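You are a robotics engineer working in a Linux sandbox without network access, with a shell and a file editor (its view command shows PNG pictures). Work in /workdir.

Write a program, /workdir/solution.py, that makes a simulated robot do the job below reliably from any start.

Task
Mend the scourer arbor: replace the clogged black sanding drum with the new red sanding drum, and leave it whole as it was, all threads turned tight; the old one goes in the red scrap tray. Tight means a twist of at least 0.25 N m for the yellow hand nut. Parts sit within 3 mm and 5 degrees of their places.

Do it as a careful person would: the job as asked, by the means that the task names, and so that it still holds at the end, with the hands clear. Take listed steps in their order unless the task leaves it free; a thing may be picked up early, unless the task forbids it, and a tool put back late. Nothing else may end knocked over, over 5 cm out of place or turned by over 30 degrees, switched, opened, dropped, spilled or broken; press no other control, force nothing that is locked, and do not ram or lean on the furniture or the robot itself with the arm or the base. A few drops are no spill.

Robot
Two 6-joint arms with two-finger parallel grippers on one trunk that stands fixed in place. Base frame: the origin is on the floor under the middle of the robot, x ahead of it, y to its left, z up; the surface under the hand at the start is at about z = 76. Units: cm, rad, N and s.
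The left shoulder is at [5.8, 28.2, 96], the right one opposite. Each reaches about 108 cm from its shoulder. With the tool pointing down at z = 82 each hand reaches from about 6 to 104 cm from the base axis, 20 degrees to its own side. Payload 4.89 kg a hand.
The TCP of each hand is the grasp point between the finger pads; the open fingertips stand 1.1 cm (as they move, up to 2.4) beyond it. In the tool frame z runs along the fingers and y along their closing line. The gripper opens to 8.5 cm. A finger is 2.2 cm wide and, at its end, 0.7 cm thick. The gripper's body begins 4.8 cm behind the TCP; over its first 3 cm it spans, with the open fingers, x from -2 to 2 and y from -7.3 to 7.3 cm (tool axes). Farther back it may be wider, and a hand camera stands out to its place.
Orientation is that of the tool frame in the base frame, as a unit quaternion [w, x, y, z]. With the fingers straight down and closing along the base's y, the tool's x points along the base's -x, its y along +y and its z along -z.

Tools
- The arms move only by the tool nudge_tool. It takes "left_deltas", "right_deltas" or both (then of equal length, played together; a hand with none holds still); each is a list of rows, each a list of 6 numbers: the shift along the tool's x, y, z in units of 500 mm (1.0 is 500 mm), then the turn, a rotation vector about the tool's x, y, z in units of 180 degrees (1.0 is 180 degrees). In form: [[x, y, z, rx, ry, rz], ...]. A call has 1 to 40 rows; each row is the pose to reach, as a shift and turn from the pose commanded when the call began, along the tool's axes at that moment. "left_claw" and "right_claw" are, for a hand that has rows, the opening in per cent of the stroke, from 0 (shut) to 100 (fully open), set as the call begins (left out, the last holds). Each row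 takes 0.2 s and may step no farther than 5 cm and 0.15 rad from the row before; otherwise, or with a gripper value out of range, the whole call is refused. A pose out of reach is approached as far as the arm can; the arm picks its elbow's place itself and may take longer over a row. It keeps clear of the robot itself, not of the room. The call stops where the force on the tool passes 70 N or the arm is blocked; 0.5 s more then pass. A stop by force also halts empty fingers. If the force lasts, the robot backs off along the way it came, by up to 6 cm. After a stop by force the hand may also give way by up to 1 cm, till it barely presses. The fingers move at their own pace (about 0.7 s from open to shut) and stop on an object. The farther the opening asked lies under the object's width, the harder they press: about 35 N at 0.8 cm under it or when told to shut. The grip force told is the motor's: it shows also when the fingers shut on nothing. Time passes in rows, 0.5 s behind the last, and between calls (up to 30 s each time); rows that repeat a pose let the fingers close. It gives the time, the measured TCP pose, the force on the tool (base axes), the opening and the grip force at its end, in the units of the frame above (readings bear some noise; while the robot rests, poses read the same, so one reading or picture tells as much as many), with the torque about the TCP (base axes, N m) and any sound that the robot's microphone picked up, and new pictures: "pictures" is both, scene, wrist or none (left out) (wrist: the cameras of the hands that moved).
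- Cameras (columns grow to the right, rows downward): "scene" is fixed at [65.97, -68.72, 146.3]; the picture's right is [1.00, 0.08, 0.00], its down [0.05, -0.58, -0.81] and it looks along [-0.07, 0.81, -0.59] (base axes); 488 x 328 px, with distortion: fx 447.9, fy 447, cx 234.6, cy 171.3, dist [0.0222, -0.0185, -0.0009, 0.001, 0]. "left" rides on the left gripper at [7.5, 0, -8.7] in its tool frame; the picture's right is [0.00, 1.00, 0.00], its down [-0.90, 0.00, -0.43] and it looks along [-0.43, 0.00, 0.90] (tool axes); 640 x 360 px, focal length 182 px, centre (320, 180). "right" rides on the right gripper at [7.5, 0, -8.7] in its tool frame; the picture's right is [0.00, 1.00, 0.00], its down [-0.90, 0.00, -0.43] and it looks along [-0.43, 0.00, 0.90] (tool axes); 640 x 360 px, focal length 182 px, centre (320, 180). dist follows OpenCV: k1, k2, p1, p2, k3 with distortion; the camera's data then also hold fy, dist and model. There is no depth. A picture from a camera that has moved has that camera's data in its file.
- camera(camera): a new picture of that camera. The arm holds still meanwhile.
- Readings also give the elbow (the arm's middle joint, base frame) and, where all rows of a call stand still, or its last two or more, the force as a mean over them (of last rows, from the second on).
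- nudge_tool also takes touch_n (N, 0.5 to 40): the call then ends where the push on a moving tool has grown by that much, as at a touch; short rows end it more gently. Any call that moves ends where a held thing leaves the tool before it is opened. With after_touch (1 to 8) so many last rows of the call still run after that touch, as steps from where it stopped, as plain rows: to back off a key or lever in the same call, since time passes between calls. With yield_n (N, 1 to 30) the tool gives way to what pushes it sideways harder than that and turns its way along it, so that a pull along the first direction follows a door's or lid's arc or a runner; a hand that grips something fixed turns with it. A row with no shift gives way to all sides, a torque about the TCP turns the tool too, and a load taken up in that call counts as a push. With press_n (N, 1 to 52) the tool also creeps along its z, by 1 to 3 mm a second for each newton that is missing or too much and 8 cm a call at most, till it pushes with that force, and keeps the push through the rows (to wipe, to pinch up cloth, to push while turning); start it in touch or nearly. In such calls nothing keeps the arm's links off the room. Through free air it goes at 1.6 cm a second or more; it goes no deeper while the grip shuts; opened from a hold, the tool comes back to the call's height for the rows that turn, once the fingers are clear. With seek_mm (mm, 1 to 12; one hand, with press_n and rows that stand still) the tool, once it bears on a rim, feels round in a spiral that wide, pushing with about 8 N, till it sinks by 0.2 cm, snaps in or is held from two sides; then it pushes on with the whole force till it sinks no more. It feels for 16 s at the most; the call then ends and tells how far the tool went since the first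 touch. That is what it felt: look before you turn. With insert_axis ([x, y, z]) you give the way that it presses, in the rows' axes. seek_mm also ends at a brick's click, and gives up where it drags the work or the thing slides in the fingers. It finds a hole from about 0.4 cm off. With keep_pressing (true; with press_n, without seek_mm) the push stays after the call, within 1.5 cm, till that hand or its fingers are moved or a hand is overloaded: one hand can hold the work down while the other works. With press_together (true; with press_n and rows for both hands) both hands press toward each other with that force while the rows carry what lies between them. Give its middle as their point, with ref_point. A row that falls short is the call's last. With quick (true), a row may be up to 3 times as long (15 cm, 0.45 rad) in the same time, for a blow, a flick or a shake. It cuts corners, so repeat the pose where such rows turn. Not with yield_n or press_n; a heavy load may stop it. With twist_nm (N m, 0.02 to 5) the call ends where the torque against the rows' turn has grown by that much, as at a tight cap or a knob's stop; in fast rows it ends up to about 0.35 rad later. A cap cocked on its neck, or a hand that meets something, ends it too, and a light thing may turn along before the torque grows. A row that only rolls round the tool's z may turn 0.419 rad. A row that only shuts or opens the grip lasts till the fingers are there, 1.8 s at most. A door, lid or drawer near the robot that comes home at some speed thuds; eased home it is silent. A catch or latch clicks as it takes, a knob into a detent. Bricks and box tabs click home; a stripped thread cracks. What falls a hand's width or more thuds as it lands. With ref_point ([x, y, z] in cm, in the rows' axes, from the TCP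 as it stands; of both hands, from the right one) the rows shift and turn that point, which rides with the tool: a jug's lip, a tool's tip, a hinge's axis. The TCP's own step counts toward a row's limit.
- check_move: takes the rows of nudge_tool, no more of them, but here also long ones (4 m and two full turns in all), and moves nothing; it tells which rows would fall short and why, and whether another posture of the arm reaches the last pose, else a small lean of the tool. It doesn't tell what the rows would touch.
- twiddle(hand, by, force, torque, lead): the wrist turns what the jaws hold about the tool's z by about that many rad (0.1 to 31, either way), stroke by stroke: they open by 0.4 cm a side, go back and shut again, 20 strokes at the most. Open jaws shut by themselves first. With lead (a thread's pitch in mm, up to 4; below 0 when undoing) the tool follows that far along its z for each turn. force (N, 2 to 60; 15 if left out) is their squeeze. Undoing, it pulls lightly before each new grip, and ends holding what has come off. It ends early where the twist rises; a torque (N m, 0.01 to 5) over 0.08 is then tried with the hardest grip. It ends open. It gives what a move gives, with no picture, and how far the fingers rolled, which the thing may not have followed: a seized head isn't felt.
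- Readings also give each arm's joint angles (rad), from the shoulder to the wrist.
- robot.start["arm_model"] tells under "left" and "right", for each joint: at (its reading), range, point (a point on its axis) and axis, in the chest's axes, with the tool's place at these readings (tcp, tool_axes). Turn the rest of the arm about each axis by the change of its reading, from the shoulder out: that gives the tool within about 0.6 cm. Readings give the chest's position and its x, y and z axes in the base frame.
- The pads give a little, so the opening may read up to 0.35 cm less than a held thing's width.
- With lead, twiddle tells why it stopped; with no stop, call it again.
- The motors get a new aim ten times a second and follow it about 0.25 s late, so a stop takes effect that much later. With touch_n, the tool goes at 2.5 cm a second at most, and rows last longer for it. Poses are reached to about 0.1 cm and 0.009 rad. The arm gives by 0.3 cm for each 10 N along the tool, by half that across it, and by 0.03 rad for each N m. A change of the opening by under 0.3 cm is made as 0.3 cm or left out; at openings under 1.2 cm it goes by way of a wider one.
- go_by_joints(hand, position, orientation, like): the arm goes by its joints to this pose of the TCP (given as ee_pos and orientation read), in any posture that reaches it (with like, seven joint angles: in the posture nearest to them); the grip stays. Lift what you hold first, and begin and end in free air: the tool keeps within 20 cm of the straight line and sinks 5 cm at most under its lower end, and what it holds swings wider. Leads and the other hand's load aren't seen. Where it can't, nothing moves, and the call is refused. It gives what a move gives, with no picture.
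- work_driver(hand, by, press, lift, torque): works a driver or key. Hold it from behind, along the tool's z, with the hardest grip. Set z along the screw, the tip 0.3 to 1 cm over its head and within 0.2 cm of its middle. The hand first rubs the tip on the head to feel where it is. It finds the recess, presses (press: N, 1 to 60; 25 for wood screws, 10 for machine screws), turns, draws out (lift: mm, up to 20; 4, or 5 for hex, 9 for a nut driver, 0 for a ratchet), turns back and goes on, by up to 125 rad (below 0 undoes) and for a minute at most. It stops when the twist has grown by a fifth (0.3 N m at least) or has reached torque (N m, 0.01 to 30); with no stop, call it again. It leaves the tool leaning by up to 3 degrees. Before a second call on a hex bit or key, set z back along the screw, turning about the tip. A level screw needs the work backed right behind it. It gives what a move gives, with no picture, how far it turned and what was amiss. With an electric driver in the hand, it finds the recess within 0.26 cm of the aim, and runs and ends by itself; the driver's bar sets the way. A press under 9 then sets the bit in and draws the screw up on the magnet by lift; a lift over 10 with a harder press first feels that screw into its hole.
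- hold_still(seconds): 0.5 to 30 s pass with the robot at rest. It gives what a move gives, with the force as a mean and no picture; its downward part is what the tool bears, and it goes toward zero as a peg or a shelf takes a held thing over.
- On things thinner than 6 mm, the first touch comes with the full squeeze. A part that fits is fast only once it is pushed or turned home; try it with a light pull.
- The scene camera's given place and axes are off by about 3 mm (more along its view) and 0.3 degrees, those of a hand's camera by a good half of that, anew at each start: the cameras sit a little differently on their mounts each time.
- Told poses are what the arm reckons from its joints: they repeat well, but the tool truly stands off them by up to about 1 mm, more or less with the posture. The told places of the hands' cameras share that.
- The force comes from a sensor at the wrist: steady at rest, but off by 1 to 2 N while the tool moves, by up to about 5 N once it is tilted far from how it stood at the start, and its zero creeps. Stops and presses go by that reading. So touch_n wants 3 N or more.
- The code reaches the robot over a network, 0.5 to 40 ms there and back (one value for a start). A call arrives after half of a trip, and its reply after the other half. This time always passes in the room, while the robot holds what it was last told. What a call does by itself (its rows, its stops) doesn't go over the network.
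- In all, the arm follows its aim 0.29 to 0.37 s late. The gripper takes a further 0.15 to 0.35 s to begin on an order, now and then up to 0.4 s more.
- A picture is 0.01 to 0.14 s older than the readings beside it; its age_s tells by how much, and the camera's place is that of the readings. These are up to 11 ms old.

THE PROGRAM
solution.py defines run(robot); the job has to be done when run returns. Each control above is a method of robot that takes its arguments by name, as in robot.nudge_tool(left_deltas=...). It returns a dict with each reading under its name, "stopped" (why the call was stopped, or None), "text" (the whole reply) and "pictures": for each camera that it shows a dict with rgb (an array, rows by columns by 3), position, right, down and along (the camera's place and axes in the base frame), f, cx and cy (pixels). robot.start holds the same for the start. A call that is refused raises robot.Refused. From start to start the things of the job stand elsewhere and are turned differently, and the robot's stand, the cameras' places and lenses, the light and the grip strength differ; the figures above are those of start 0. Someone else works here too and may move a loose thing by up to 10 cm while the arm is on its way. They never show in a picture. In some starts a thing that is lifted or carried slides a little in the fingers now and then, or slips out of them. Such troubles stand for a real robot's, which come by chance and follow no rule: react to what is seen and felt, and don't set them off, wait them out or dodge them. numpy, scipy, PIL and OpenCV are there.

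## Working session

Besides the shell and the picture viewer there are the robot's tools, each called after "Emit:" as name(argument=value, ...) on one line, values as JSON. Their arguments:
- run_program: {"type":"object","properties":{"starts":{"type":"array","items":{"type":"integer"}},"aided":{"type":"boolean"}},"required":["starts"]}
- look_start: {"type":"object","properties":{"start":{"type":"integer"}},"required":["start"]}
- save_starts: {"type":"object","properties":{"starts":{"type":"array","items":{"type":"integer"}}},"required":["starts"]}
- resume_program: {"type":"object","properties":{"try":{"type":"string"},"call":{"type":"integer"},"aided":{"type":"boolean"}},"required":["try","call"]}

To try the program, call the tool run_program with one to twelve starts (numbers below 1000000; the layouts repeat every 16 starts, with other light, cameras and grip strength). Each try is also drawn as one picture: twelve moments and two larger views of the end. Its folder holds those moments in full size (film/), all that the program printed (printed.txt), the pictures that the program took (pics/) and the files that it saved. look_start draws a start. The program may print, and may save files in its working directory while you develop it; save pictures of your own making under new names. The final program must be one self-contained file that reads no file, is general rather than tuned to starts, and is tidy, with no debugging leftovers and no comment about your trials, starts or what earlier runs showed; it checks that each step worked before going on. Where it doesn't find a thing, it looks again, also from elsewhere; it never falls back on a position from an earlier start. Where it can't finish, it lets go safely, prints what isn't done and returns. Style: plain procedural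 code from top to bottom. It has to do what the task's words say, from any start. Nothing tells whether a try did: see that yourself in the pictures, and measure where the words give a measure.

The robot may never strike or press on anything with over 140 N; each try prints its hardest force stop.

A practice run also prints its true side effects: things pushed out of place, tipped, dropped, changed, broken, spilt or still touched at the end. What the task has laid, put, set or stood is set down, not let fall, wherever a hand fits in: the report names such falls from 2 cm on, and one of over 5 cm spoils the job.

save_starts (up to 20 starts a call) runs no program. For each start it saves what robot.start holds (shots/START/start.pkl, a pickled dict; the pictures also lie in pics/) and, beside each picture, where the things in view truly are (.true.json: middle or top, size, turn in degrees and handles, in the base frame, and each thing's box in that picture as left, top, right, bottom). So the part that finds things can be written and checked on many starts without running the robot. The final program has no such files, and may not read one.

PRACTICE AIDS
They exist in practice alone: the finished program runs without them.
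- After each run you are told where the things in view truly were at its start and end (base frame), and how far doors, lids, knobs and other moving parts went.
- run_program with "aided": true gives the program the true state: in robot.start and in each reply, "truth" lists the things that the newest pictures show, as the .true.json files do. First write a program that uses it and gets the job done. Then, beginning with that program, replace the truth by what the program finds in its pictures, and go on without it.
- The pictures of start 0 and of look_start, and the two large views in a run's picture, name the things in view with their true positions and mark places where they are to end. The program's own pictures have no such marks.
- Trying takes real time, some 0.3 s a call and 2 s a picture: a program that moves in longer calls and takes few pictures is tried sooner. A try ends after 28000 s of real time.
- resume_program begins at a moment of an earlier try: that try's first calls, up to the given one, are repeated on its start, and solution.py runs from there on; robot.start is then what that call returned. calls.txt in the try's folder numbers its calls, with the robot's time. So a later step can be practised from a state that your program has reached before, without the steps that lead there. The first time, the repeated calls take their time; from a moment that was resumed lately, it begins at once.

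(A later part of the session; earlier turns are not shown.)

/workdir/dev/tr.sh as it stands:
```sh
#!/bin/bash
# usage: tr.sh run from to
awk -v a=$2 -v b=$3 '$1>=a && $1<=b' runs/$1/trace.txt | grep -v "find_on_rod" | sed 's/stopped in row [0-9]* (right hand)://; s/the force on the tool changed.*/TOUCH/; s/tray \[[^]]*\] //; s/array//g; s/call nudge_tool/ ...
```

Emit:
run_program(starts=[60,61,62,63,64,65,66,67,68,69,70,71])

```text
start 60: the program ran to its end; ended at 1107 s after 363 calls; force stops 0; side effects: none; picture: runs/026_start60/film.png
truly, at the start (base frame, cm): new red sanding drum middle [65.8, -25.3, 77.5], turned 100.0 degrees; blue sanding drum middle [71.0, 4.0, 85.0], turned -90.0 degrees; felt bob middle [71.0, 4.0, 88.4], turned -90.0 degrees; arbor flange middle [71.0, 4.0, 89.9], turned -90.0 degrees; yellow hand nut middle [71.0, 4.0, 91.3], turned -90.0 degrees; clogged black sanding drum middle [71.0, 4.0, 81.1], turned -90.0 degrees; red scrap tray top [61.0, 29.0, 76.4], turned -90.0 degrees; red scrap tray middle [61.0, 29.0, 77.5], turned -90.0 degrees
truly, at the end (base frame, cm): new red sanding drum middle [71.0, 4.0, 81.1], turned 101.0 degrees; blue sanding drum middle [71.0, 4.0, 85.0], turned -91.0 degrees; felt bob middle [71.0, 4.0, 88.4], turned -90.0 degrees; arbor flange middle [71.0, 4.0, 89.9], turned -90.0 degrees; yellow hand nut middle [71.0, 4.0, 91.3], turned -67.0 degrees; clogged black sanding drum middle [60.8, 29.4, 77.9], turned -89.0 degrees; red scrap tray top [61.0, 29.0, 76.4], turned -90.0 degrees; low carton left flap middle [101.5, -6.5, 91.4], turned to 110.0 degrees (shut 0.0, open 150.0); low carton front flap middle [91.2, -21.0, 81.9], turned to -60.0 degrees (shut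 0.0, open 150.0)
truly, parts that move: low carton left flap turns from 0 (shut) to 150 (open) degrees: 110 at the start, 110 to 110 on the way, 110 at the end; low carton front flap turns from 0 (shut) to 150 (open) degrees: -60 at the start, -60 to -60 on the way, -60 at the end; low carton right flap turns from 0 (shut) to 150 (open) degrees: 176 at the start, 176 to 176 on the way, 176 at the end; low carton back flap turns from 0 (shut) to 150 (open) degrees: 125 at the start, 125 to 125 on the way, 125 at the end
Done: the arbor is whole, its nut bears 0.46 N m, and the old drum is in the tray.

start 61: the program ran to its end; ended at 1056 s after 362 calls; force stops 0; side effects: none; picture: runs/026_start61/film.png
truly, at the start (base frame, cm): new red sanding drum middle [62.7, -26.1, 77.5], turned -79.0 degrees; arbor spacer middle [56.0, -1.0, 83.2], turned -90.0 degrees; blue sanding drum middle [56.0, -1.0, 85.0], turned -90.0 degrees; felt bob middle [56.0, -1.0, 88.4], turned -90.0 degrees; arbor flange middle [56.0, -1.0, 89.9], turned -90.0 degrees; yellow hand nut middle [56.0, -1.0, 91.3], turned -90.0 degrees; clogged black sanding drum middle [56.0, -1.0, 81.1], turned -90.0 degrees; red scrap tray top [46.0, 24.0, 76.4], turned -90.0 degrees; red scrap tray middle [46.0, 24.0, 77.5], turned -90.0 degrees
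truly, at the end (base frame, cm): new red sanding drum middle [56.0, -1.0, 81.1], turned -78.0 degrees; arbor spacer middle [56.0, -1.0, 83.2], turned -91.0 degrees; blue sanding drum middle [56.0, -1.0, 85.0], turned -91.0 degrees; felt bob middle [56.0, -1.0, 88.4], turned -89.0 degrees; arbor flange middle [56.0, -1.0, 89.9], turned -90.0 degrees; yellow hand nut middle [56.0, -1.0, 91.3], turned -64.0 degrees; clogged black sanding drum middle [47.0, 24.2, 77.9], turned -90.0 degrees; red scrap tray top [46.5, 23.9, 76.4], turned -90.0 degrees; low carton left flap middle [86.5, -11.5, 91.4], turned to 110.0 degrees (shut 0.0, open 150.0); low carton front flap middle [76.2, -26.0, 81.9], turned to -60.0 degrees (shut 0.0, open 150.0)
truly, parts that move: low carton front flap turns from 0 (shut) to 150 (open) degrees: -60 at the start, -60 to -60 on the way, -60 at the end; low carton left flap turns from 0 (shut) to 150 (open) degrees: 110 at the start, 110 to 110 on the way, 110 at the end; low carton right flap turns from 0 (shut) to 150 (open) degrees: 176 at the start, 176 to 176 on the way, 176 at the end; low carton back flap turns from 0 (shut) to 150 (open) degrees: 125 at the start, 125 to 125 on the way, 125 at the end
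The upper spacer: it slipped out of the fingers. Looking again.
Done: the arbor is whole, its nut bears 0.40 N m, and the old drum is in the tray.

start 62: the program ran to its end; ended at 494 s after 153 calls; force stops 0; side effects: arbor spacer is still touched; picture: runs/026_start62/film.png
truly, at the start (base frame, cm): new red sanding drum middle [44.3, -17.0, 77.5], turned 145.0 degrees; blue sanding drum middle [46.0, -1.0, 85.0], turned -90.0 degrees; felt bob middle [46.0, -1.0, 88.4], turned -90.0 degrees; arbor flange middle [46.0, -1.0, 89.9], turned -90.0 degrees; yellow hand nut middle [46.0, -1.0, 91.3], turned -90.0 degrees; clogged black sanding drum middle [46.0, -1.0, 81.1], turned -90.0 degrees; red scrap tray top [36.0, 24.0, 76.4], turned -90.0 degrees; low carton left flap middle [76.5, -11.5, 91.4], turned to 110.0 degrees (shut 0.0, open 150.0); low carton front flap middle [66.2, -26.0, 81.9], turned to -60.0 degrees (shut 0.0, open 150.0); low carton right flap middle [76.5, -44.5, 86.2], turned to 176.0 degrees (shut 0.0, open 150.0); low carton middle [76.5, -26.0, 80.7], turned -90.0 degrees
truly, at the end (base frame, cm): new red sanding drum middle [44.3, -17.0, 77.5], turned 145.0 degrees; arbor spacer middle [37.1, -20.7, 85.0], turned -121.0 degrees; blue sanding drum middle [53.1, -13.0, 77.2], turned -105.0 degrees; arbor spacer middle [32.1, -3.0, 76.6], turned -90.0 degrees; felt bob middle [35.1, 9.0, 77.0], turned -90.0 degrees; arbor flange middle [50.1, 13.0, 76.5], turned -90.0 degrees; yellow hand nut middle [36.0, -12.0, 76.9], turned -1.0 degrees; clogged black sanding drum middle [46.0, -1.0, 81.1], turned -90.0 degrees; red scrap tray top [36.0, 24.0, 76.4], turned -90.0 degrees; low carton front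 flap middle [66.2, -26.0, 81.9], turned to -60.0 degrees (shut 0.0, open 150.0); low carton middle [76.5, -26.0, 80.7], turned -90.0 degrees; low carton left flap middle [76.5, -11.5, 91.4], turned to 110.0 degrees (shut 0.0, open 150.0); tipped sole middle [30.6, -61.8, 83.4], turned 13.0 degrees; tipped sole middle [39.7, -64.2, 86.7], turned -34.0 degrees
truly, parts that move: low carton left flap turns from 0 (shut) to 150 (open) degrees: 110 at the start, 110 to 110 on the way, 110 at the end; low carton front flap turns from 0 (shut) to 150 (open) degrees: -60 at the start, -60 to -60 on the way, -60 at the end; low carton right flap turns from 0 (shut) to 150 (open) degrees: 176 at the start, 176 to 176 on the way, 176 at the end; low carton back flap turns from 0 (shut) to 150 (open) degrees: 125 at the start, 125 to 125 on the way, 125 at the end
The lower spacer: the arm fell short of its goal. Looking again.
Stopped: the lower spacer was not found. Not done: take off the lower spacer; put the old drum in the tray; fit the new drum; fit the lower spacer; fit the blue drum; fit the upper spacer; fit the felt bob; fit the flange; fit the nut; see that the old drum is in the tray.

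start 63: the program ran to its end; ended at 1000 s after 330 calls; force stops 0; side effects: none; picture: runs/026_start63/film.png
truly, at the start (base frame, cm): new red sanding drum middle [50.0, -13.5, 77.5], turned 140.0 degrees; blue sanding drum middle [61.0, -1.0, 85.0], turned -90.0 degrees; felt bob middle [61.0, -1.0, 88.4], turned -90.0 degrees; arbor flange middle [61.0, -1.0, 89.9], turned -90.0 degrees; yellow hand nut middle [61.0, -1.0, 91.3], turned -90.0 degrees; clogged black sanding drum middle [61.0, -1.0, 81.1], turned -90.0 degrees; red scrap tray top [51.0, 24.0, 76.4], turned -90.0 degrees; red scrap tray middle [51.0, 24.0, 77.5], turned -90.0 degrees; low carton front flap middle [81.2, -26.0, 81.9], turned to -60.0 degrees (shut 0.0, open 150.0); low carton left flap middle [91.5, -11.5, 91.4], turned to 110.0 degrees (shut 0.0, open 150.0); low carton right flap middle [91.5, -44.5, 86.2], turned to 176.0 degrees (shut 0.0, open 150.0)
truly, at the end (base frame, cm): new red sanding drum middle [61.0, -1.0, 81.1], turned 138.0 degrees; blue sanding drum middle [61.0, -1.0, 85.0], turned -93.0 degrees; felt bob middle [61.0, -1.0, 88.4], turned -95.0 degrees; arbor flange middle [61.0, -1.0, 89.9], turned -90.0 degrees; yellow hand nut middle [61.0, -1.0, 91.3], turned -64.0 degrees; clogged black sanding drum middle [50.9, 24.4, 77.9], turned -92.0 degrees; red scrap tray top [51.0, 24.0, 76.4], turned -90.0 degrees; low carton left flap middle [91.5, -11.5, 91.4], turned to 110.0 degrees (shut 0.0, open 150.0); low carton front flap middle [81.2, -26.0, 81.9], turned to -60.0 degrees (shut 0.0, open 150.0)
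truly, parts that move: low carton front flap turns from 0 (shut) to 150 (open) degrees: -60 at the start, -60 to -60 on the way, -60 at the end; low carton left flap turns from 0 (shut) to 150 (open) degrees: 110 at the start, 110 to 110 on the way, 110 at the end; low carton right flap turns from 0 (shut) to 150 (open) degrees: 176 at the start, 176 to 176 on the way, 176 at the end; low carton back flap turns from 0 (shut) to 150 (open) degrees: 125 at the start, 125 to 125 on the way, 125 at the end
The felt bob: it is not where it was seen. Looking again.
Done: the arbor is whole, its nut bears 0.66 N m, and the old drum is in the tray.

start 64: the program ran to its end; ended at 985 s after 333 calls; force stops 0; side effects: none; picture: runs/026_start64/film.png
truly, at the start (base frame, cm): new red sanding drum middle [57.1, -12.9, 77.5], turned 39.0 degrees; blue sanding drum middle [61.0, -1.0, 85.0], turned -90.0 degrees; felt bob middle [61.0, -1.0, 88.4], turned -90.0 degrees; arbor flange middle [61.0, -1.0, 89.9], turned -90.0 degrees; yellow hand nut middle [61.0, -1.0, 91.3], turned -90.0 degrees; clogged black sanding drum middle [61.0, -1.0, 81.1], turned -90.0 degrees; red scrap tray top [51.0, 24.0, 76.4], turned -90.0 degrees; red scrap tray middle [51.0, 24.0, 77.5], turned -90.0 degrees; low carton front flap middle [81.2, -26.0, 81.9], turned to -60.0 degrees (shut 0.0, open 150.0); low carton left flap middle [91.5, -11.5, 91.4], turned to 110.0 degrees (shut 0.0, open 150.0)
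truly, at the end (base frame, cm): new red sanding drum middle [61.0, -1.0, 81.1], turned 40.0 degrees; blue sanding drum middle [61.0, -1.0, 85.0], turned -89.0 degrees; felt bob middle [61.0, -1.0, 88.4], turned -90.0 degrees; arbor flange middle [61.0, -1.0, 89.9], turned -90.0 degrees; yellow hand nut middle [61.0, -1.0, 91.3], turned -49.0 degrees; clogged black sanding drum middle [51.1, 24.4, 77.9], turned -90.0 degrees; red scrap tray top [51.0, 24.0, 76.4], turned -90.0 degrees; low carton left flap middle [91.5, -11.5, 91.4], turned to 110.0 degrees (shut 0.0, open 150.0); low carton front flap middle [81.2, -26.0, 81.9], turned to -60.0 degrees (shut 0.0, open 150.0)
truly, parts that move: low carton front flap turns from 0 (shut) to 150 (open) degrees: -60 at the start, -60 to -60 on the way, -60 at the end; low carton left flap turns from 0 (shut) to 150 (open) degrees: 110 at the start, 110 to 110 on the way, 110 at the end; low carton right flap turns from 0 (shut) to 150 (open) degrees: 176 at the start, 176 to 176 on the way, 176 at the end; low carton back flap turns from 0 (shut) to 150 (open) degrees: 125 at the start, 125 to 125 on the way, 125 at the end
Done: the arbor is whole, its nut bears 0.44 N m, and the old drum is in the tray.

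start 65: the program ran to its end; ended at 1067 s after 373 calls; force stops 0; side effects: none; picture: runs/026_start65/film.png
truly, at the start (base frame, cm): new red sanding drum middle [64.6, -15.4, 77.5], turned 142.0 degrees; blue sanding drum middle [76.0, 4.0, 85.0], turned -90.0 degrees; felt bob middle [76.0, 4.0, 88.4], turned -90.0 degrees; arbor flange middle [76.0, 4.0, 89.9], turned -90.0 degrees; yellow hand nut middle [76.0, 4.0, 91.3], turned -90.0 degrees; clogged black sanding drum middle [76.0, 4.0, 81.1], turned -90.0 degrees; red scrap tray top [66.0, 29.0, 76.4], turned -90.0 degrees; red scrap tray middle [66.0, 29.0, 77.5], turned -90.0 degrees
truly, at the end (base frame, cm): new red sanding drum middle [76.0, 4.0, 81.1], turned 133.0 degrees; blue sanding drum middle [76.0, 4.0, 85.0], turned -90.0 degrees; felt bob middle [76.0, 3.9, 88.4], turned -90.0 degrees; arbor flange middle [76.0, 4.0, 89.9], turned -90.0 degrees; yellow hand nut middle [76.0, 4.0, 91.3], turned -65.0 degrees; clogged black sanding drum middle [65.6, 29.3, 77.9], turned -90.0 degrees; red scrap tray top [65.8, 28.9, 76.4], turned -90.0 degrees; low carton left flap middle [106.5, -6.5, 91.4], turned to 110.0 degrees (shut 0.0, open 150.0); low carton front flap middle [96.2, -21.0, 81.9], turned to -60.0 degrees (shut 0.0, open 150.0)
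truly, parts that move: low carton front flap turns from 0 (shut) to 150 (open) degrees: -60 at the start, -60 to -60 on the way, -60 at the end; low carton left flap turns from 0 (shut) to 150 (open) degrees: 110 at the start, 110 to 110 on the way, 110 at the end; low carton right flap turns from 0 (shut) to 150 (open) degrees: 176 at the start, 176 to 176 on the way, 176 at the end; low carton back flap turns from 0 (shut) to 150 (open) degrees: 125 at the start, 125 to 125 on the way, 125 at the end
The lower spacer: it slipped out of the fingers. Looking again.
Done: the arbor is whole, its nut bears 0.35 N m, and the old drum is in the tray.

start 66: the program ran to its end; ended at 1028 s after 346 calls; force stops 0; side effects: none; picture: runs/026_start66/film.png
truly, at the start (base frame, cm): new red sanding drum middle [72.1, -14.5, 77.5], turned -123.0 degrees; blue sanding drum middle [66.0, -1.0, 85.0], turned -90.0 degrees; felt bob middle [66.0, -1.0, 88.4], turned -90.0 degrees; arbor flange middle [66.0, -1.0, 89.9], turned -90.0 degrees; yellow hand nut middle [66.0, -1.0, 91.3], turned -90.0 degrees; clogged black sanding drum middle [66.0, -1.0, 81.1], turned -90.0 degrees; red scrap tray top [56.0, 24.0, 76.4], turned -90.0 degrees; low carton front flap middle [86.2, -26.0, 81.9], turned to -60.0 degrees (shut 0.0, open 150.0)
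truly, at the end (base frame, cm): new red sanding drum middle [66.0, -1.0, 81.1], turned -123.0 degrees; blue sanding drum middle [66.0, -1.0, 85.0], turned -90.0 degrees; felt bob middle [66.0, -1.0, 88.4], turned -90.0 degrees; arbor flange middle [66.0, -1.0, 89.9], turned -90.0 degrees; yellow hand nut middle [66.0, -1.0, 91.3], turned -77.0 degrees; clogged black sanding drum middle [56.0, 24.6, 77.9], turned -90.0 degrees; red scrap tray top [56.0, 24.0, 76.4], turned -90.0 degrees; low carton left flap middle [96.5, -11.5, 91.4], turned to 110.0 degrees (shut 0.0, open 150.0); low carton front flap middle [86.2, -26.0, 81.9], turned to -60.0 degrees (shut 0.0, open 150.0)
truly, parts that move: low carton front flap turns from 0 (shut) to 150 (open) degrees: -60 at the start, -60 to -60 on the way, -60 at the end; low carton left flap turns from 0 (shut) to 150 (open) degrees: 110 at the start, 110 to 110 on the way, 110 at the end; low carton right flap turns from 0 (shut) to 150 (open) degrees: 176 at the start, 176 to 176 on the way, 176 at the end; low carton back flap turns from 0 (shut) to 150 (open) degrees: 125 at the start, 125 to 125 on the way, 125 at the end
Done: the arbor is whole, its nut bears 0.49 N m, and the old drum is in the tray.

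start 67: the program ran to its end; ended at 1077 s after 349 calls; force stops 0; side effects: none; picture: runs/026_start67/film.png
truly, at the start (base frame, cm): new red sanding drum middle [61.6, -23.6, 77.5], turned -95.0 degrees; blue sanding drum middle [56.0, -1.0, 85.0], turned -90.0 degrees; felt bob middle [56.0, -1.0, 88.4], turned -90.0 degrees; arbor flange middle [56.0, -1.0, 89.9], turned -90.0 degrees; yellow hand nut middle [56.0, -1.0, 91.3], turned -90.0 degrees; clogged black sanding drum middle [56.0, -1.0, 81.1], turned -90.0 degrees; red scrap tray top [46.0, 24.0, 76.4], turned -90.0 degrees; low carton front flap middle [76.2, -26.0, 81.9], turned to -60.0 degrees (shut 0.0, open 150.0); low carton left flap middle [86.5, -11.5, 91.4], turned to 110.0 degrees (shut 0.0, open 150.0)
truly, at the end (base frame, cm): new red sanding drum middle [56.0, -1.0, 81.1], turned -96.0 degrees; blue sanding drum middle [56.0, -1.0, 85.0], turned -91.0 degrees; felt bob middle [56.0, -1.0, 88.4], turned -90.0 degrees; arbor flange middle [56.0, -1.0, 89.9], turned -90.0 degrees; yellow hand nut middle [56.0, -1.0, 91.3], turned -63.0 degrees; clogged black sanding drum middle [46.0, 24.5, 77.9], turned -90.0 degrees; red scrap tray top [46.0, 24.0, 76.4], turned -90.0 degrees; low carton left flap middle [86.5, -11.5, 91.4], turned to 110.0 degrees (shut 0.0, open 150.0); low carton front flap middle [76.2, -26.0, 81.9], turned to -60.0 degrees (shut 0.0, open 150.0)
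truly, parts that move: low carton front flap turns from 0 (shut) to 150 (open) degrees: -60 at the start, -60 to -60 on the way, -60 at the end; low carton left flap turns from 0 (shut) to 150 (open) degrees: 110 at the start, 110 to 110 on the way, 110 at the end; low carton right flap turns from 0 (shut) to 150 (open) degrees: 176 at the start, 176 to 176 on the way, 176 at the end; low carton back flap turns from 0 (shut) to 150 (open) degrees: 125 at the start, 125 to 125 on the way, 125 at the end
Done: the arbor is whole, its nut bears 0.36 N m, and the old drum is in the tray.

start 68: the program ran to its end; ended at 1132 s after 400 calls; force stops 0; side effects: none; picture: runs/026_start68/film.png
truly, at the start (base frame, cm): new red sanding drum middle [71.3, -18.3, 77.5], turned -179.0 degrees; blue sanding drum middle [71.0, 4.0, 85.0], turned -90.0 degrees; felt bob middle [71.0, 4.0, 88.4], turned -90.0 degrees; arbor flange middle [71.0, 4.0, 89.9], turned -90.0 degrees; yellow hand nut middle [71.0, 4.0, 91.3], turned -90.0 degrees; clogged black sanding drum middle [71.0, 4.0, 81.1], turned -90.0 degrees; red scrap tray top [61.0, 29.0, 76.4], turned -90.0 degrees; red scrap tray middle [61.0, 29.0, 77.5], turned -90.0 degrees
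truly, at the end (base frame, cm): new red sanding drum middle [71.0, 4.0, 81.1], turned 180.0 degrees; blue sanding drum middle [71.0, 4.0, 85.0], turned 164.0 degrees; felt bob middle [71.0, 4.0, 88.4], turned -90.0 degrees; arbor flange middle [71.0, 4.0, 89.9], turned -92.0 degrees; yellow hand nut middle [71.0, 4.0, 91.3], turned -63.0 degrees; clogged black sanding drum middle [61.2, 29.3, 77.9], turned -92.0 degrees; red scrap tray top [61.1, 29.0, 76.4], turned -90.0 degrees; low carton left flap middle [101.5, -6.5, 91.4], turned to 110.0 degrees (shut 0.0, open 150.0); low carton front flap middle [91.2, -21.0, 81.9], turned to -60.0 degrees (shut 0.0, open 150.0)
truly, parts that move: low carton front flap turns from 0 (shut) to 150 (open) degrees: -60 at the start, -60 to -60 on the way, -60 at the end; low carton left flap turns from 0 (shut) to 150 (open) degrees: 110 at the start, 110 to 110 on the way, 110 at the end; low carton right flap turns from 0 (shut) to 150 (open) degrees: 176 at the start, 176 to 176 on the way, 176 at the end; low carton back flap turns from 0 (shut) to 150 (open) degrees: 125 at the start, 125 to 125 on the way, 125 at the end
The new drum: it is not where it was seen. Looking again.
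Done: the arbor is whole, its nut bears 0.50 N m, and the old drum is in the tray.

start 69: the program ran to its end; ended at 996 s after 339 calls; force stops 0; side effects: none; picture: runs/026_start69/film.png
truly, at the start (base frame, cm): new red sanding drum middle [80.0, -17.2, 77.5], turned -88.0 degrees; blue sanding drum middle [76.0, -1.0, 85.0], turned -90.0 degrees; felt bob middle [76.0, -1.0, 88.4], turned -90.0 degrees; arbor flange middle [76.0, -1.0, 89.9], turned -90.0 degrees; yellow hand nut middle [76.0, -1.0, 91.3], turned -90.0 degrees; clogged black sanding drum middle [76.0, -1.0, 81.1], turned -90.0 degrees; red scrap tray top [66.0, 24.0, 76.4], turned -90.0 degrees; red scrap tray middle [66.0, 24.0, 77.5], turned -90.0 degrees
truly, at the end (base frame, cm): new red sanding drum middle [76.0, -1.0, 81.1], turned -88.0 degrees; blue sanding drum middle [76.0, -1.0, 85.0], turned -90.0 degrees; felt bob middle [76.0, -1.0, 88.4], turned -94.0 degrees; arbor flange middle [76.0, -1.0, 89.9], turned -90.0 degrees; yellow hand nut middle [76.0, -1.0, 91.3], turned -64.0 degrees; clogged black sanding drum middle [66.3, 24.4, 77.9], turned -91.0 degrees; red scrap tray top [66.1, 24.0, 76.4], turned -90.0 degrees; low carton left flap middle [106.5, -11.5, 91.4], turned to 110.0 degrees (shut 0.0, open 150.0); low carton front flap middle [96.2, -26.0, 81.9], turned to -60.0 degrees (shut 0.0, open 150.0)
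truly, parts that move: low carton left flap turns from 0 (shut) to 150 (open) degrees: 110 at the start, 110 to 110 on the way, 110 at the end; low carton front flap turns from 0 (shut) to 150 (open) degrees: -60 at the start, -60 to -60 on the way, -60 at the end; low carton right flap turns from 0 (shut) to 150 (open) degrees: 176 at the start, 176 to 176 on the way, 176 at the end; low carton back flap turns from 0 (shut) to 150 (open) degrees: 125 at the start, 125 to 125 on the way, 125 at the end
Done: the arbor is whole, its nut bears 0.48 N m, and the old drum is in the tray.

start 70: the program ran to its end; ended at 750 s after 280 calls; force stops 0; side effects: none; picture: runs/026_start70/film.png
truly, at the start (base frame, cm): new red sanding drum middle [49.1, -15.0, 77.5], turned -171.0 degrees; blue sanding drum middle [61.0, -1.0, 85.0], turned -90.0 degrees; felt bob middle [61.0, -1.0, 88.4], turned -90.0 degrees; arbor flange middle [61.0, -1.0, 89.9], turned -90.0 degrees; yellow hand nut middle [61.0, -1.0, 91.3], turned -90.0 degrees; clogged black sanding drum middle [61.0, -1.0, 81.1], turned -90.0 degrees; red scrap tray top [51.0, 24.0, 76.4], turned -90.0 degrees; low carton front flap middle [81.2, -26.0, 81.9], turned to -60.0 degrees (shut 0.0, open 150.0); red scrap tray middle [51.0, 24.0, 77.5], turned -90.0 degrees; low carton left flap middle [91.5, -11.5, 91.4], turned to 110.0 degrees (shut 0.0, open 150.0)
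truly, at the end (base frame, cm): new red sanding drum middle [61.0, -1.0, 81.1], turned -170.0 degrees; arbor spacer middle [77.5, -10.8, 76.6], turned -90.0 degrees; blue sanding drum middle [66.1, -22.9, 77.2], turned -89.0 degrees; arbor spacer middle [47.0, -5.1, 76.6], turned -90.0 degrees; felt bob middle [62.0, 12.0, 77.0], turned -91.0 degrees; arbor flange middle [50.1, 8.0, 76.5], turned -90.0 degrees; yellow hand nut middle [59.1, -16.1, 76.9], turned -30.0 degrees; clogged black sanding drum middle [50.9, 24.7, 77.9], turned -90.0 degrees; red scrap tray top [51.0, 24.0, 76.4], turned -90.0 degrees; low carton front flap middle [80.7, -26.0, 81.9], turned to -60.1 degrees (shut 0.0, open 150.0); low carton left flap middle [91.7, -9.8, 89.9], turned to 135.5 degrees (shut 0.0, open 150.0); low carton right flap middle [90.1, -44.9, 86.1], turned to 177.1 degrees (shut 0.0, open 150.0); low carton middle [90.9, -26.4, 80.7], turned -93.0 degrees
truly, parts that move: low carton front flap turns from 0 (shut) to 150 (open) degrees: -60 at the start, -60.1 to -60 on the way, -60.1 at the end; low carton left flap turns from 0 (shut) to 150 (open) degrees: 110 at the start, 110 to 159 on the way, 135.5 at the end; low carton right flap turns from 0 (shut) to 150 (open) degrees: 176 at the start, 176 to 177.1 on the way, 177.1 at the end; low carton back flap turns from 0 (shut) to 150 (open) degrees: 125 at the start, 125 to 125.7 on the way, 125.7 at the end
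The nut: it slipped out of the fingers. Looking again.
The lower spacer: it is not where it was seen. Looking again.
The lower spacer: the hand met something on the way down. Looking again.
The lower spacer: the hand met something on the way down. Looking again.
The lower spacer: the hand met something on the way down. Looking again.
The lower spacer: the hand met something on the way down. Looking again.
The lower spacer: the hand met something on the way down. Looking again.
The lower spacer: the hand met something on the way down. Looking again.
The lower spacer: the hand met something on the way down. Looking again.
The lower spacer: the hand met something on the way down. Looking again.
Stopped: the lower spacer could not be brought to its place. Not done: fit the lower spacer; fit the blue drum; fit the upper spacer; fit the felt bob; fit the flange; fit the nut; see that the old drum is in the tray.

start 71: the program ran to its end; ended at 974 s after 322 calls; force stops 0; side effects: none; picture: runs/026_start71/film.png
truly, at the start (base frame, cm): new red sanding drum middle [47.8, -12.1, 77.5], turned -144.0 degrees; blue sanding drum middle [61.0, 4.0, 85.0], turned -90.0 degrees; felt bob middle [61.0, 4.0, 88.4], turned -90.0 degrees; arbor flange middle [61.0, 4.0, 89.9], turned -90.0 degrees; yellow hand nut middle [61.0, 4.0, 91.3], turned -90.0 degrees; clogged black sanding drum middle [61.0, 4.0, 81.1], turned -90.0 degrees; red scrap tray top [51.0, 29.0, 76.4], turned -90.0 degrees; low carton front flap middle [81.2, -21.0, 81.9], turned to -60.0 degrees (shut 0.0, open 150.0); red scrap tray middle [51.0, 29.0, 77.5], turned -90.0 degrees; low carton left flap middle [91.5, -6.5, 91.4], turned to 110.0 degrees (shut 0.0, open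 150.0)
truly, at the end (base frame, cm): new red sanding drum middle [61.0, 4.0, 81.1], turned -144.0 degrees; blue sanding drum middle [61.0, 4.0, 85.0], turned -91.0 degrees; felt bob middle [61.0, 4.0, 88.4], turned -95.0 degrees; arbor flange middle [61.0, 4.0, 89.9], turned -89.0 degrees; yellow hand nut middle [61.0, 4.0, 91.3], turned -64.0 degrees; clogged black sanding drum middle [51.2, 29.1, 77.9], turned -91.0 degrees; red scrap tray top [51.0, 29.0, 76.4], turned -90.0 degrees; low carton left flap middle [91.5, -6.5, 91.4], turned to 110.0 degrees (shut 0.0, open 150.0); low carton front flap middle [81.2, -21.0, 81.9], turned to -60.0 degrees (shut 0.0, open 150.0)
truly, parts that move: low carton front flap turns from 0 (shut) to 150 (open) degrees: -60 at the start, -60 to -60 on the way, -60 at the end; low carton left flap turns from 0 (shut) to 150 (open) degrees: 110 at the start, 110 to 110 on the way, 110 at the end; low carton right flap turns from 0 (shut) to 150 (open) degrees: 176 at the start, 176 to 176 on the way, 176 at the end; low carton back flap turns from 0 (shut) to 150 (open) degrees: 125 at the start, 125 to 125 on the way, 125 at the end
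Done: the arbor is whole, its nut bears 0.40 N m, and the old drum is in the tray.
```

```bash
cd /workdir && dev/tr.sh 026_start62 420 9999 230 | head -60; tail -32 runs/026_start62/calls.txt | head -24 | cut -c1-200
```

```text
 428 ['right_claw'] [-3.93 -9.82 32.02] F [0.35, 0.04, 0.71] Tz -0.01 w 8.51 g 0.1 
 428 look 27
 428 survey blue drum rod None {'new drum': (-1.5, -15.9), 'nut': (-9.6, -10.9), 'flange': (4.1, 14.1), 'felt bob': (-10.6, 9.5), 'upper spacer': (-13.9, -2.2), 'blue drum': (7.0, -12.0)} 
 429 look 28
 429 survey lower spacer rod [0. 0. 6.45] {'new drum': (-1.5, -15.9), 'nut': (-9.6, -10.9), 'flange': (4.1, 14.1), 'felt bob': (-10.6, 9.5), 'upper spacer': (-13.9, -2.2), 'blue drum': (7.0, -12.0)} 
 429 == take_off (lower spacer)
 429 == grip_on_rod (lower spacer)
 435 ['right_claw'] [ 0.03 -0.91 20.98] F [-0.73, -1.57, -0.58] Tz -0.15 w 5.25 g 0.0 
 440 feel_down (11.11 0.50 5) -> False
 442 feel_down (0.66 0.15 5) -> False
 444 ['right_claw'] [ 0.06 -0.92 9.25] F [-1.42, -2.16, -0.38] Tz -0.14 w 3.2 g 30.7 
 444 == lift_off_rod ()
 450 parking_spots (lower spacer {45.0}) -> (([ -8. -23. 0.] -135.00) ([-15. -19. 0.] -90.00) ([ 6. -21. 0.] -90.00))
 450 == set_down ([ -8. -23. 0.] (-135.00 45.00) 1.60 0.90)
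 454 == let_go ()
 456 parking_spots (lower spacer {45.0}) -> (([ -8. -23. 0.] -135.00) ([-15. -19. 0.] -135.00) ([ 6. -21. 0.] -90.00))
 456 == set_down ([ -8. -23. 0.] (-135.00 45.00) 1.60 0.90)
 459 parking_spots (lower spacer {45.0}) -> (([ -8. -23. 0.] -135.00) ([-15. -19. 0.] -135.00) ([ 6. -21. 0.] -90.00))
 459 == set_down ([ -8. -23. 0.] (-135.00 45.00) 1.60 0.90)
 462 parking_spots (lower spacer {45.0}) -> (([ -8. -23. 0.] -135.00) ([-15. -19. 0.] -135.00) ([ 6. -21. 0.] -90.00))
 462 == set_down ([ -8. -23. 0.] (-135.00 45.00) 1.60 0.90)
 468 look 29
 471 look 30
 474 look 31
 478 look 32
 480 look 33
 480 find_askew (view lower spacer) -> ()
 480 find_askew (view lower spacer) -> (([-2.3 -5.2 0. ] None))
 480 find_askew (view lower spacer) -> ()
 480 find_askew (view lower spacer) -> ()
 480 find_askew (view lower spacer) -> ()
 480 survey lower spacer rod None {'new drum': (-1.5, -15.9), 'nut': (-9.6, -10.9), 'flange': (4.1, 14.1), 'felt bob': (-11.0, 9.8), 'upper spacer': (-13.5, -2.2), 'blue drum': (7.4, -11.7)} 
 480 == let_go ()
 483 parking_spots (lower spacer {45.0}) -> (([ -8. -23. 0.] -135.00) ([ 6. -21. 0.] -90.00) ([-15. -19. 0.] -90.00))
 483 == set_down ([ -8. -23. 0.] (-135.00 45.00) 1.60 0.90)
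 490 parking_spots (lower spacer {45.0}) -> (([ -8. -23. 0.] -135.00) ([ 6. -21. 0.] -90.00) ([-15. -19. 0.] -120.00))
 490 == set_down ([ -8. -23. 0.] (-135.00 45.00) 1.60 0.90)
 493 parking_spots (lower spacer {45.0}) -> (([ -8. -23. 0.] -135.00) ([ 6. -21. 0.] -90.00) ([-15. -19. 0.] -120.00))
 493 == set_down ([ -8. -23. 0.] (-135.00 45.00) 1.60 0.90)
122 427.9 s camera
123 429.1 s nudge_tool
124 429.1 s camera
125 432.8 s nudge_tool
126 435.0 s nudge_tool
127 440.5 s nudge_tool
128 442.4 s nudge_tool
129 444.3 s nudge_tool
130 450.0 s nudge_tool
131 453.6 s nudge_tool
132 455.6 s hold_still
133 456.7 s nudge_tool
134 458.7 s hold_still
135 459.8 s nudge_tool
136 461.9 s hold_still
137 463.0 s nudge_tool
138 467.9 s nudge_tool
139 467.9 s camera
140 470.9 s nudge_tool
141 470.9 s camera
142 474.5 s nudge_tool
143 474.5 s camera
144 477.6 s nudge_tool
145 477.6 s camera
```

```bash
cd /workdir && grep -n "parking_spots" runs/026_start70/trace.txt | sed 's/array//g' | cut -c1-220; dev/tr.sh 026_start70 530 9999 260 | grep -v "look\|find_askew\|take_off\|put_on\|let_go\|feel_down" | head -70
```

```text
46:   244    parking_spots (nut {0.0}) -> (([ -2. -15.   0.] 165.00) ([-11.   9.   0.] 180.00) ([ 1. 13.  0.] 165.00))
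67:   280    parking_spots (flange {0.0}) -> (([-11.   9.   0.] -90.00) ([ 1. 13.  0.] -90.00) ([-14.  -4.   0.] -90.00))
89:   315    parking_spots (felt bob {0.0}) -> (([ 1. 13.  0.] -90.00) ([-14.  -4.   0.] -90.00) ([ -6. -24.   0.] -90.00))
111:   351    parking_spots (upper spacer {0.0}) -> (([-14.  -4.   0.] -90.00) ([ -5. -24.   0.] -90.00) ([  3. -23.   0.] -90.00))
133:   390    parking_spots (blue drum {45.0}) -> (([  5. -22.   0.] -90.00) ([  7. -11.   0.] -90.00) ([ -8. -22.   0.] -90.00))
155:   431    parking_spots (lower spacer {45.0}) -> (([  7. -12.   0.] -90.00) ([ -8. -22.   0.] -90.00) ([-16. -23.   0.] -135.00))
 532 ['touch_n'] [ 0.04 -0.61 6.12] F [1.2, 1.1, 1.5] Tz 0.09 w 5.47 g 12.0 TOUCH
 534 ['right_claw'] [ 0.04 -0.61 6.12] F [1.22, 0.85, 1.79] Tz 0.06 w 7.2 g 0.1 
 541 ['right_claw'] [ -3.98 -10.13 31.95] F [-0.7, -0.04, -0.03] Tz -0.01 w 8.51 g 0.1 
 541 survey new drum rod [0. 0. 3.75] {'nut': (-1.9, -14.8), 'flange': (-11.0, 9.3), 'felt bob': (1.1, 13.0), 'upper spacer': (-14.0, -4.1), 'blue drum': (4.7, -21.8), 'lower spacer': (6.9, -11.9), 'old drum': (-10.1, 25.6)} 
 542 survey lower spacer rod None {'nut': (-1.9, -15.2), 'flange': (-11.0, 9.3), 'felt bob': (1.1, 13.0), 'upper spacer': (-14.0, -4.1), 'blue drum': (4.7, -21.8), 'lower spacer': (6.9, -11.9), 'old drum': (-10.1, 25.6)} 
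 542 == hover_over (lower spacer (-90.00 45.00))
 548 ['right_claw'] [ 6.95 -12.88 7.24] F [1.3, 0.83, 2.06] Tz 0.08 w 5.2 g 0.2 
 558 ['right_claw'] [ -4.06 -10.06 31.98] F [-0.65, -0.12, -0.21] Tz 0.0 w 8.51 g 0.0 
 558 survey lower spacer rod None {'nut': (-1.9, -14.8), 'flange': (-11.0, 9.3), 'felt bob': (1.1, 13.0), 'upper spacer': (-14.0, -4.1), 'blue drum': (4.7, -21.8), 'lower spacer': (16.3, -9.6), 'old drum': (-10.1, 25.6)} 
 558 == gather (lower spacer)
 567 ['right_claw'] [15.82 -9.56 24.14] F [-1.87, -0.24, -0.02] Tz 0.01 w 5.6 g 0.1 
 574 ['touch_n'] [15.79 -9.52 10.89] F [-2.6, 0.7, 0.9] Tz -0.05 w 5.6 g 0.0 TOUCH
 582 ['right_claw'] [-4.04 -9.99 32. ] F [-0.62, -0.45, 0.08] Tz -0.03 w 8.51 g 0.0 
 582 survey lower spacer rod None {'nut': (-1.9, -15.2), 'flange': (-11.0, 9.3), 'felt bob': (1.1, 13.0), 'upper spacer': (-14.0, -4.1), 'blue drum': (4.7, -21.8), 'lower spacer': (16.3, -9.6), 'old drum': (-10.1, 25.6)} 
 582 == gather (lower spacer)
 590 ['right_claw'] [ 15.63 -10.22 24.02] F [-0.44, 0.59, 0.85] Tz -0.12 w 5.6 g 0.1 
 596 ['touch_n'] [ 15.62 -10.24 12.74] F [-0.9, 0.5, 1.7] Tz -0.18 w 5.6 g 0.3 TOUCH
 606 ['right_claw'] [-3.96 -9.94 32. ] F [-0.8, -0.53, 0.23] Tz -0.02 w 8.51 g 0.0 
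 606 survey lower spacer rod None {'nut': (-1.9, -15.2), 'flange': (-11.3, 9.3), 'felt bob': (1.1, 13.0), 'upper spacer': (-14.0, -4.1), 'blue drum': (4.7, -21.8), 'lower spacer': (16.3, -9.6), 'old drum': (-10.1, 25.6)} 
 606 == gather (lower spacer)
 614 ['right_claw'] [16.28 -9.55 23.94] F [-0.75, -0.88, 0.28] Tz 0.0 w 5.6 g 0.1 
 618 ['touch_n'] [16.31 -9.46 13.73] F [-0.8, -0.6, 0.9] Tz -0.02 w 5.6 g 0.0 TOUCH
 627 ['right_claw'] [ -4.01 -10.12 31.96] F [-0.26, -0.61, 0.35] Tz -0.02 w 8.51 g 0.1 
 627 survey lower spacer rod None {'nut': (-1.9, -14.8), 'flange': (-11.3, 9.3), 'felt bob': (1.1, 13.0), 'upper spacer': (-14.0, -4.1), 'blue drum': (5.0, -21.8), 'lower spacer': (16.3, -9.6), 'old drum': (-10.1, 25.6)} 
 627 == gather (lower spacer)
 635 ['right_claw'] [16.28 -9.6 23.88] F [-1.06, -0.66, 0.03] Tz 0.0 w 5.6 g 0.0 
 640 ['touch_n'] [16.29 -9.52 14.23] F [-0.8, -0.7, 0.6] Tz -0.02 w 5.6 g 0.1 TOUCH
 648 ['right_claw'] [ -3.93 -10.06 32.03] F [-0.67, -0.4, 0.06] Tz -0.03 w 8.51 g 0.1 
 648 survey lower spacer rod None {'nut': (-1.9, -14.8), 'flange': (-11.0, 9.3), 'felt bob': (1.1, 13.0), 'upper spacer': (-14.0, -4.1), 'blue drum': (5.0, -21.8), 'lower spacer': (16.3, -9.6), 'old drum': (-10.1, 25.6)} 
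 648 == gather (lower spacer)
 656 ['right_claw'] [16.22 -9.61 23.96] F [-0.58, -1.1, 0.26] Tz -0.02 w 5.6 g 0.1 
 662 ['touch_n'] [16.26 -9.6 14.04] F [-0.3, -0.2, 0.4] Tz -0.02 w 5.6 g 0.2 TOUCH
 670 ['right_claw'] [-4. -9.98 31.97] F [-0.38, -0.17, 0.15] Tz -0.02 w 8.51 g 0.1 
 670 survey lower spacer rod None {'nut': (-1.9, -15.2), 'flange': (-11.0, 9.3), 'felt bob': (1.1, 13.0), 'upper spacer': (-14.4, -4.1), 'blue drum': (4.7, -21.8), 'lower spacer': (16.3, -9.9), 'old drum': (-10.1, 25.6)} 
 670 == gather (lower spacer)
 679 ['right_claw'] [15.85 -9.86 24.1 ] F [-1.34, -0.22, 0.31] Tz -0.01 w 5.6 g 0.0 
 685 ['touch_n'] [15.88 -9.88 10.91] F [-2.0, 0.3, 1.6] Tz -0.02 w 5.6 g 0.2 TOUCH
 694 ['right_claw'] [-4.07 -9.99 31.94] F [-0.38, -0.4, 0.25] Tz -0.01 w 8.51 g 0.1 
 694 survey lower spacer rod None {'nut': (-1.9, -15.2), 'flange': (-11.3, 9.3), 'felt bob': (0.7, 13.0), 'upper spacer': (-14.0, -4.1), 'blue drum': (4.7, -21.8), 'lower spacer': (16.3, -9.6), 'old drum': (-10.1, 25.6)} 
 694 == gather (lower spacer)
 702 ['right_claw'] [ 15.71 -10.17 24.01] F [-0.22, 0.52, 1.23] Tz -0.14 w 5.6 g 0.1 
 708 ['touch_n'] [ 15.77 -10.25 12.4 ] F [-0.4, 0.8, 1.7] Tz -0.13 w 5.6 g 0.0 TOUCH
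 719 ['right_claw'] [-3.98 -9.98 31.91] F [-0.39, -0.41, 0.46] Tz -0.03 w 8.51 g 0.1 
 719 survey lower spacer rod None {'nut': (-1.9, -14.8), 'flange': (-11.3, 9.3), 'felt bob': (1.1, 13.0), 'upper spacer': (-14.0, -4.1), 'blue drum': (4.7, -21.8), 'lower spacer': (16.3, -9.6), 'old drum': (-10.1, 25.6)} 
 719 == gather (lower spacer)
 726 ['right_claw'] [16.31 -9.56 23.91] F [-0.83, -0.74, 0.85] Tz -0.03 w 5.6 g 0.0 
 731 ['touch_n'] [16.37 -9.59 13.49] F [-0.7, -0.4, 1.1] Tz -0.02 w 5.6 g 0.1 TOUCH
 740 ['right_claw'] [ -3.96 -10.02 32.02] F [-0.29, -0.38, 0.56] Tz -0.02 w 8.51 g 0.1 
 746 survey lower spacer rod None {'nut': (-1.9, -15.2), 'flange': (-11.0, 9.3), 'felt bob': (0.7, 13.0), 'upper spacer': (-14.0, -4.1), 'blue drum': (5.0, -21.8), 'lower spacer': (16.3, -9.6), 'old drum': (-10.1, 25.6)} 
```

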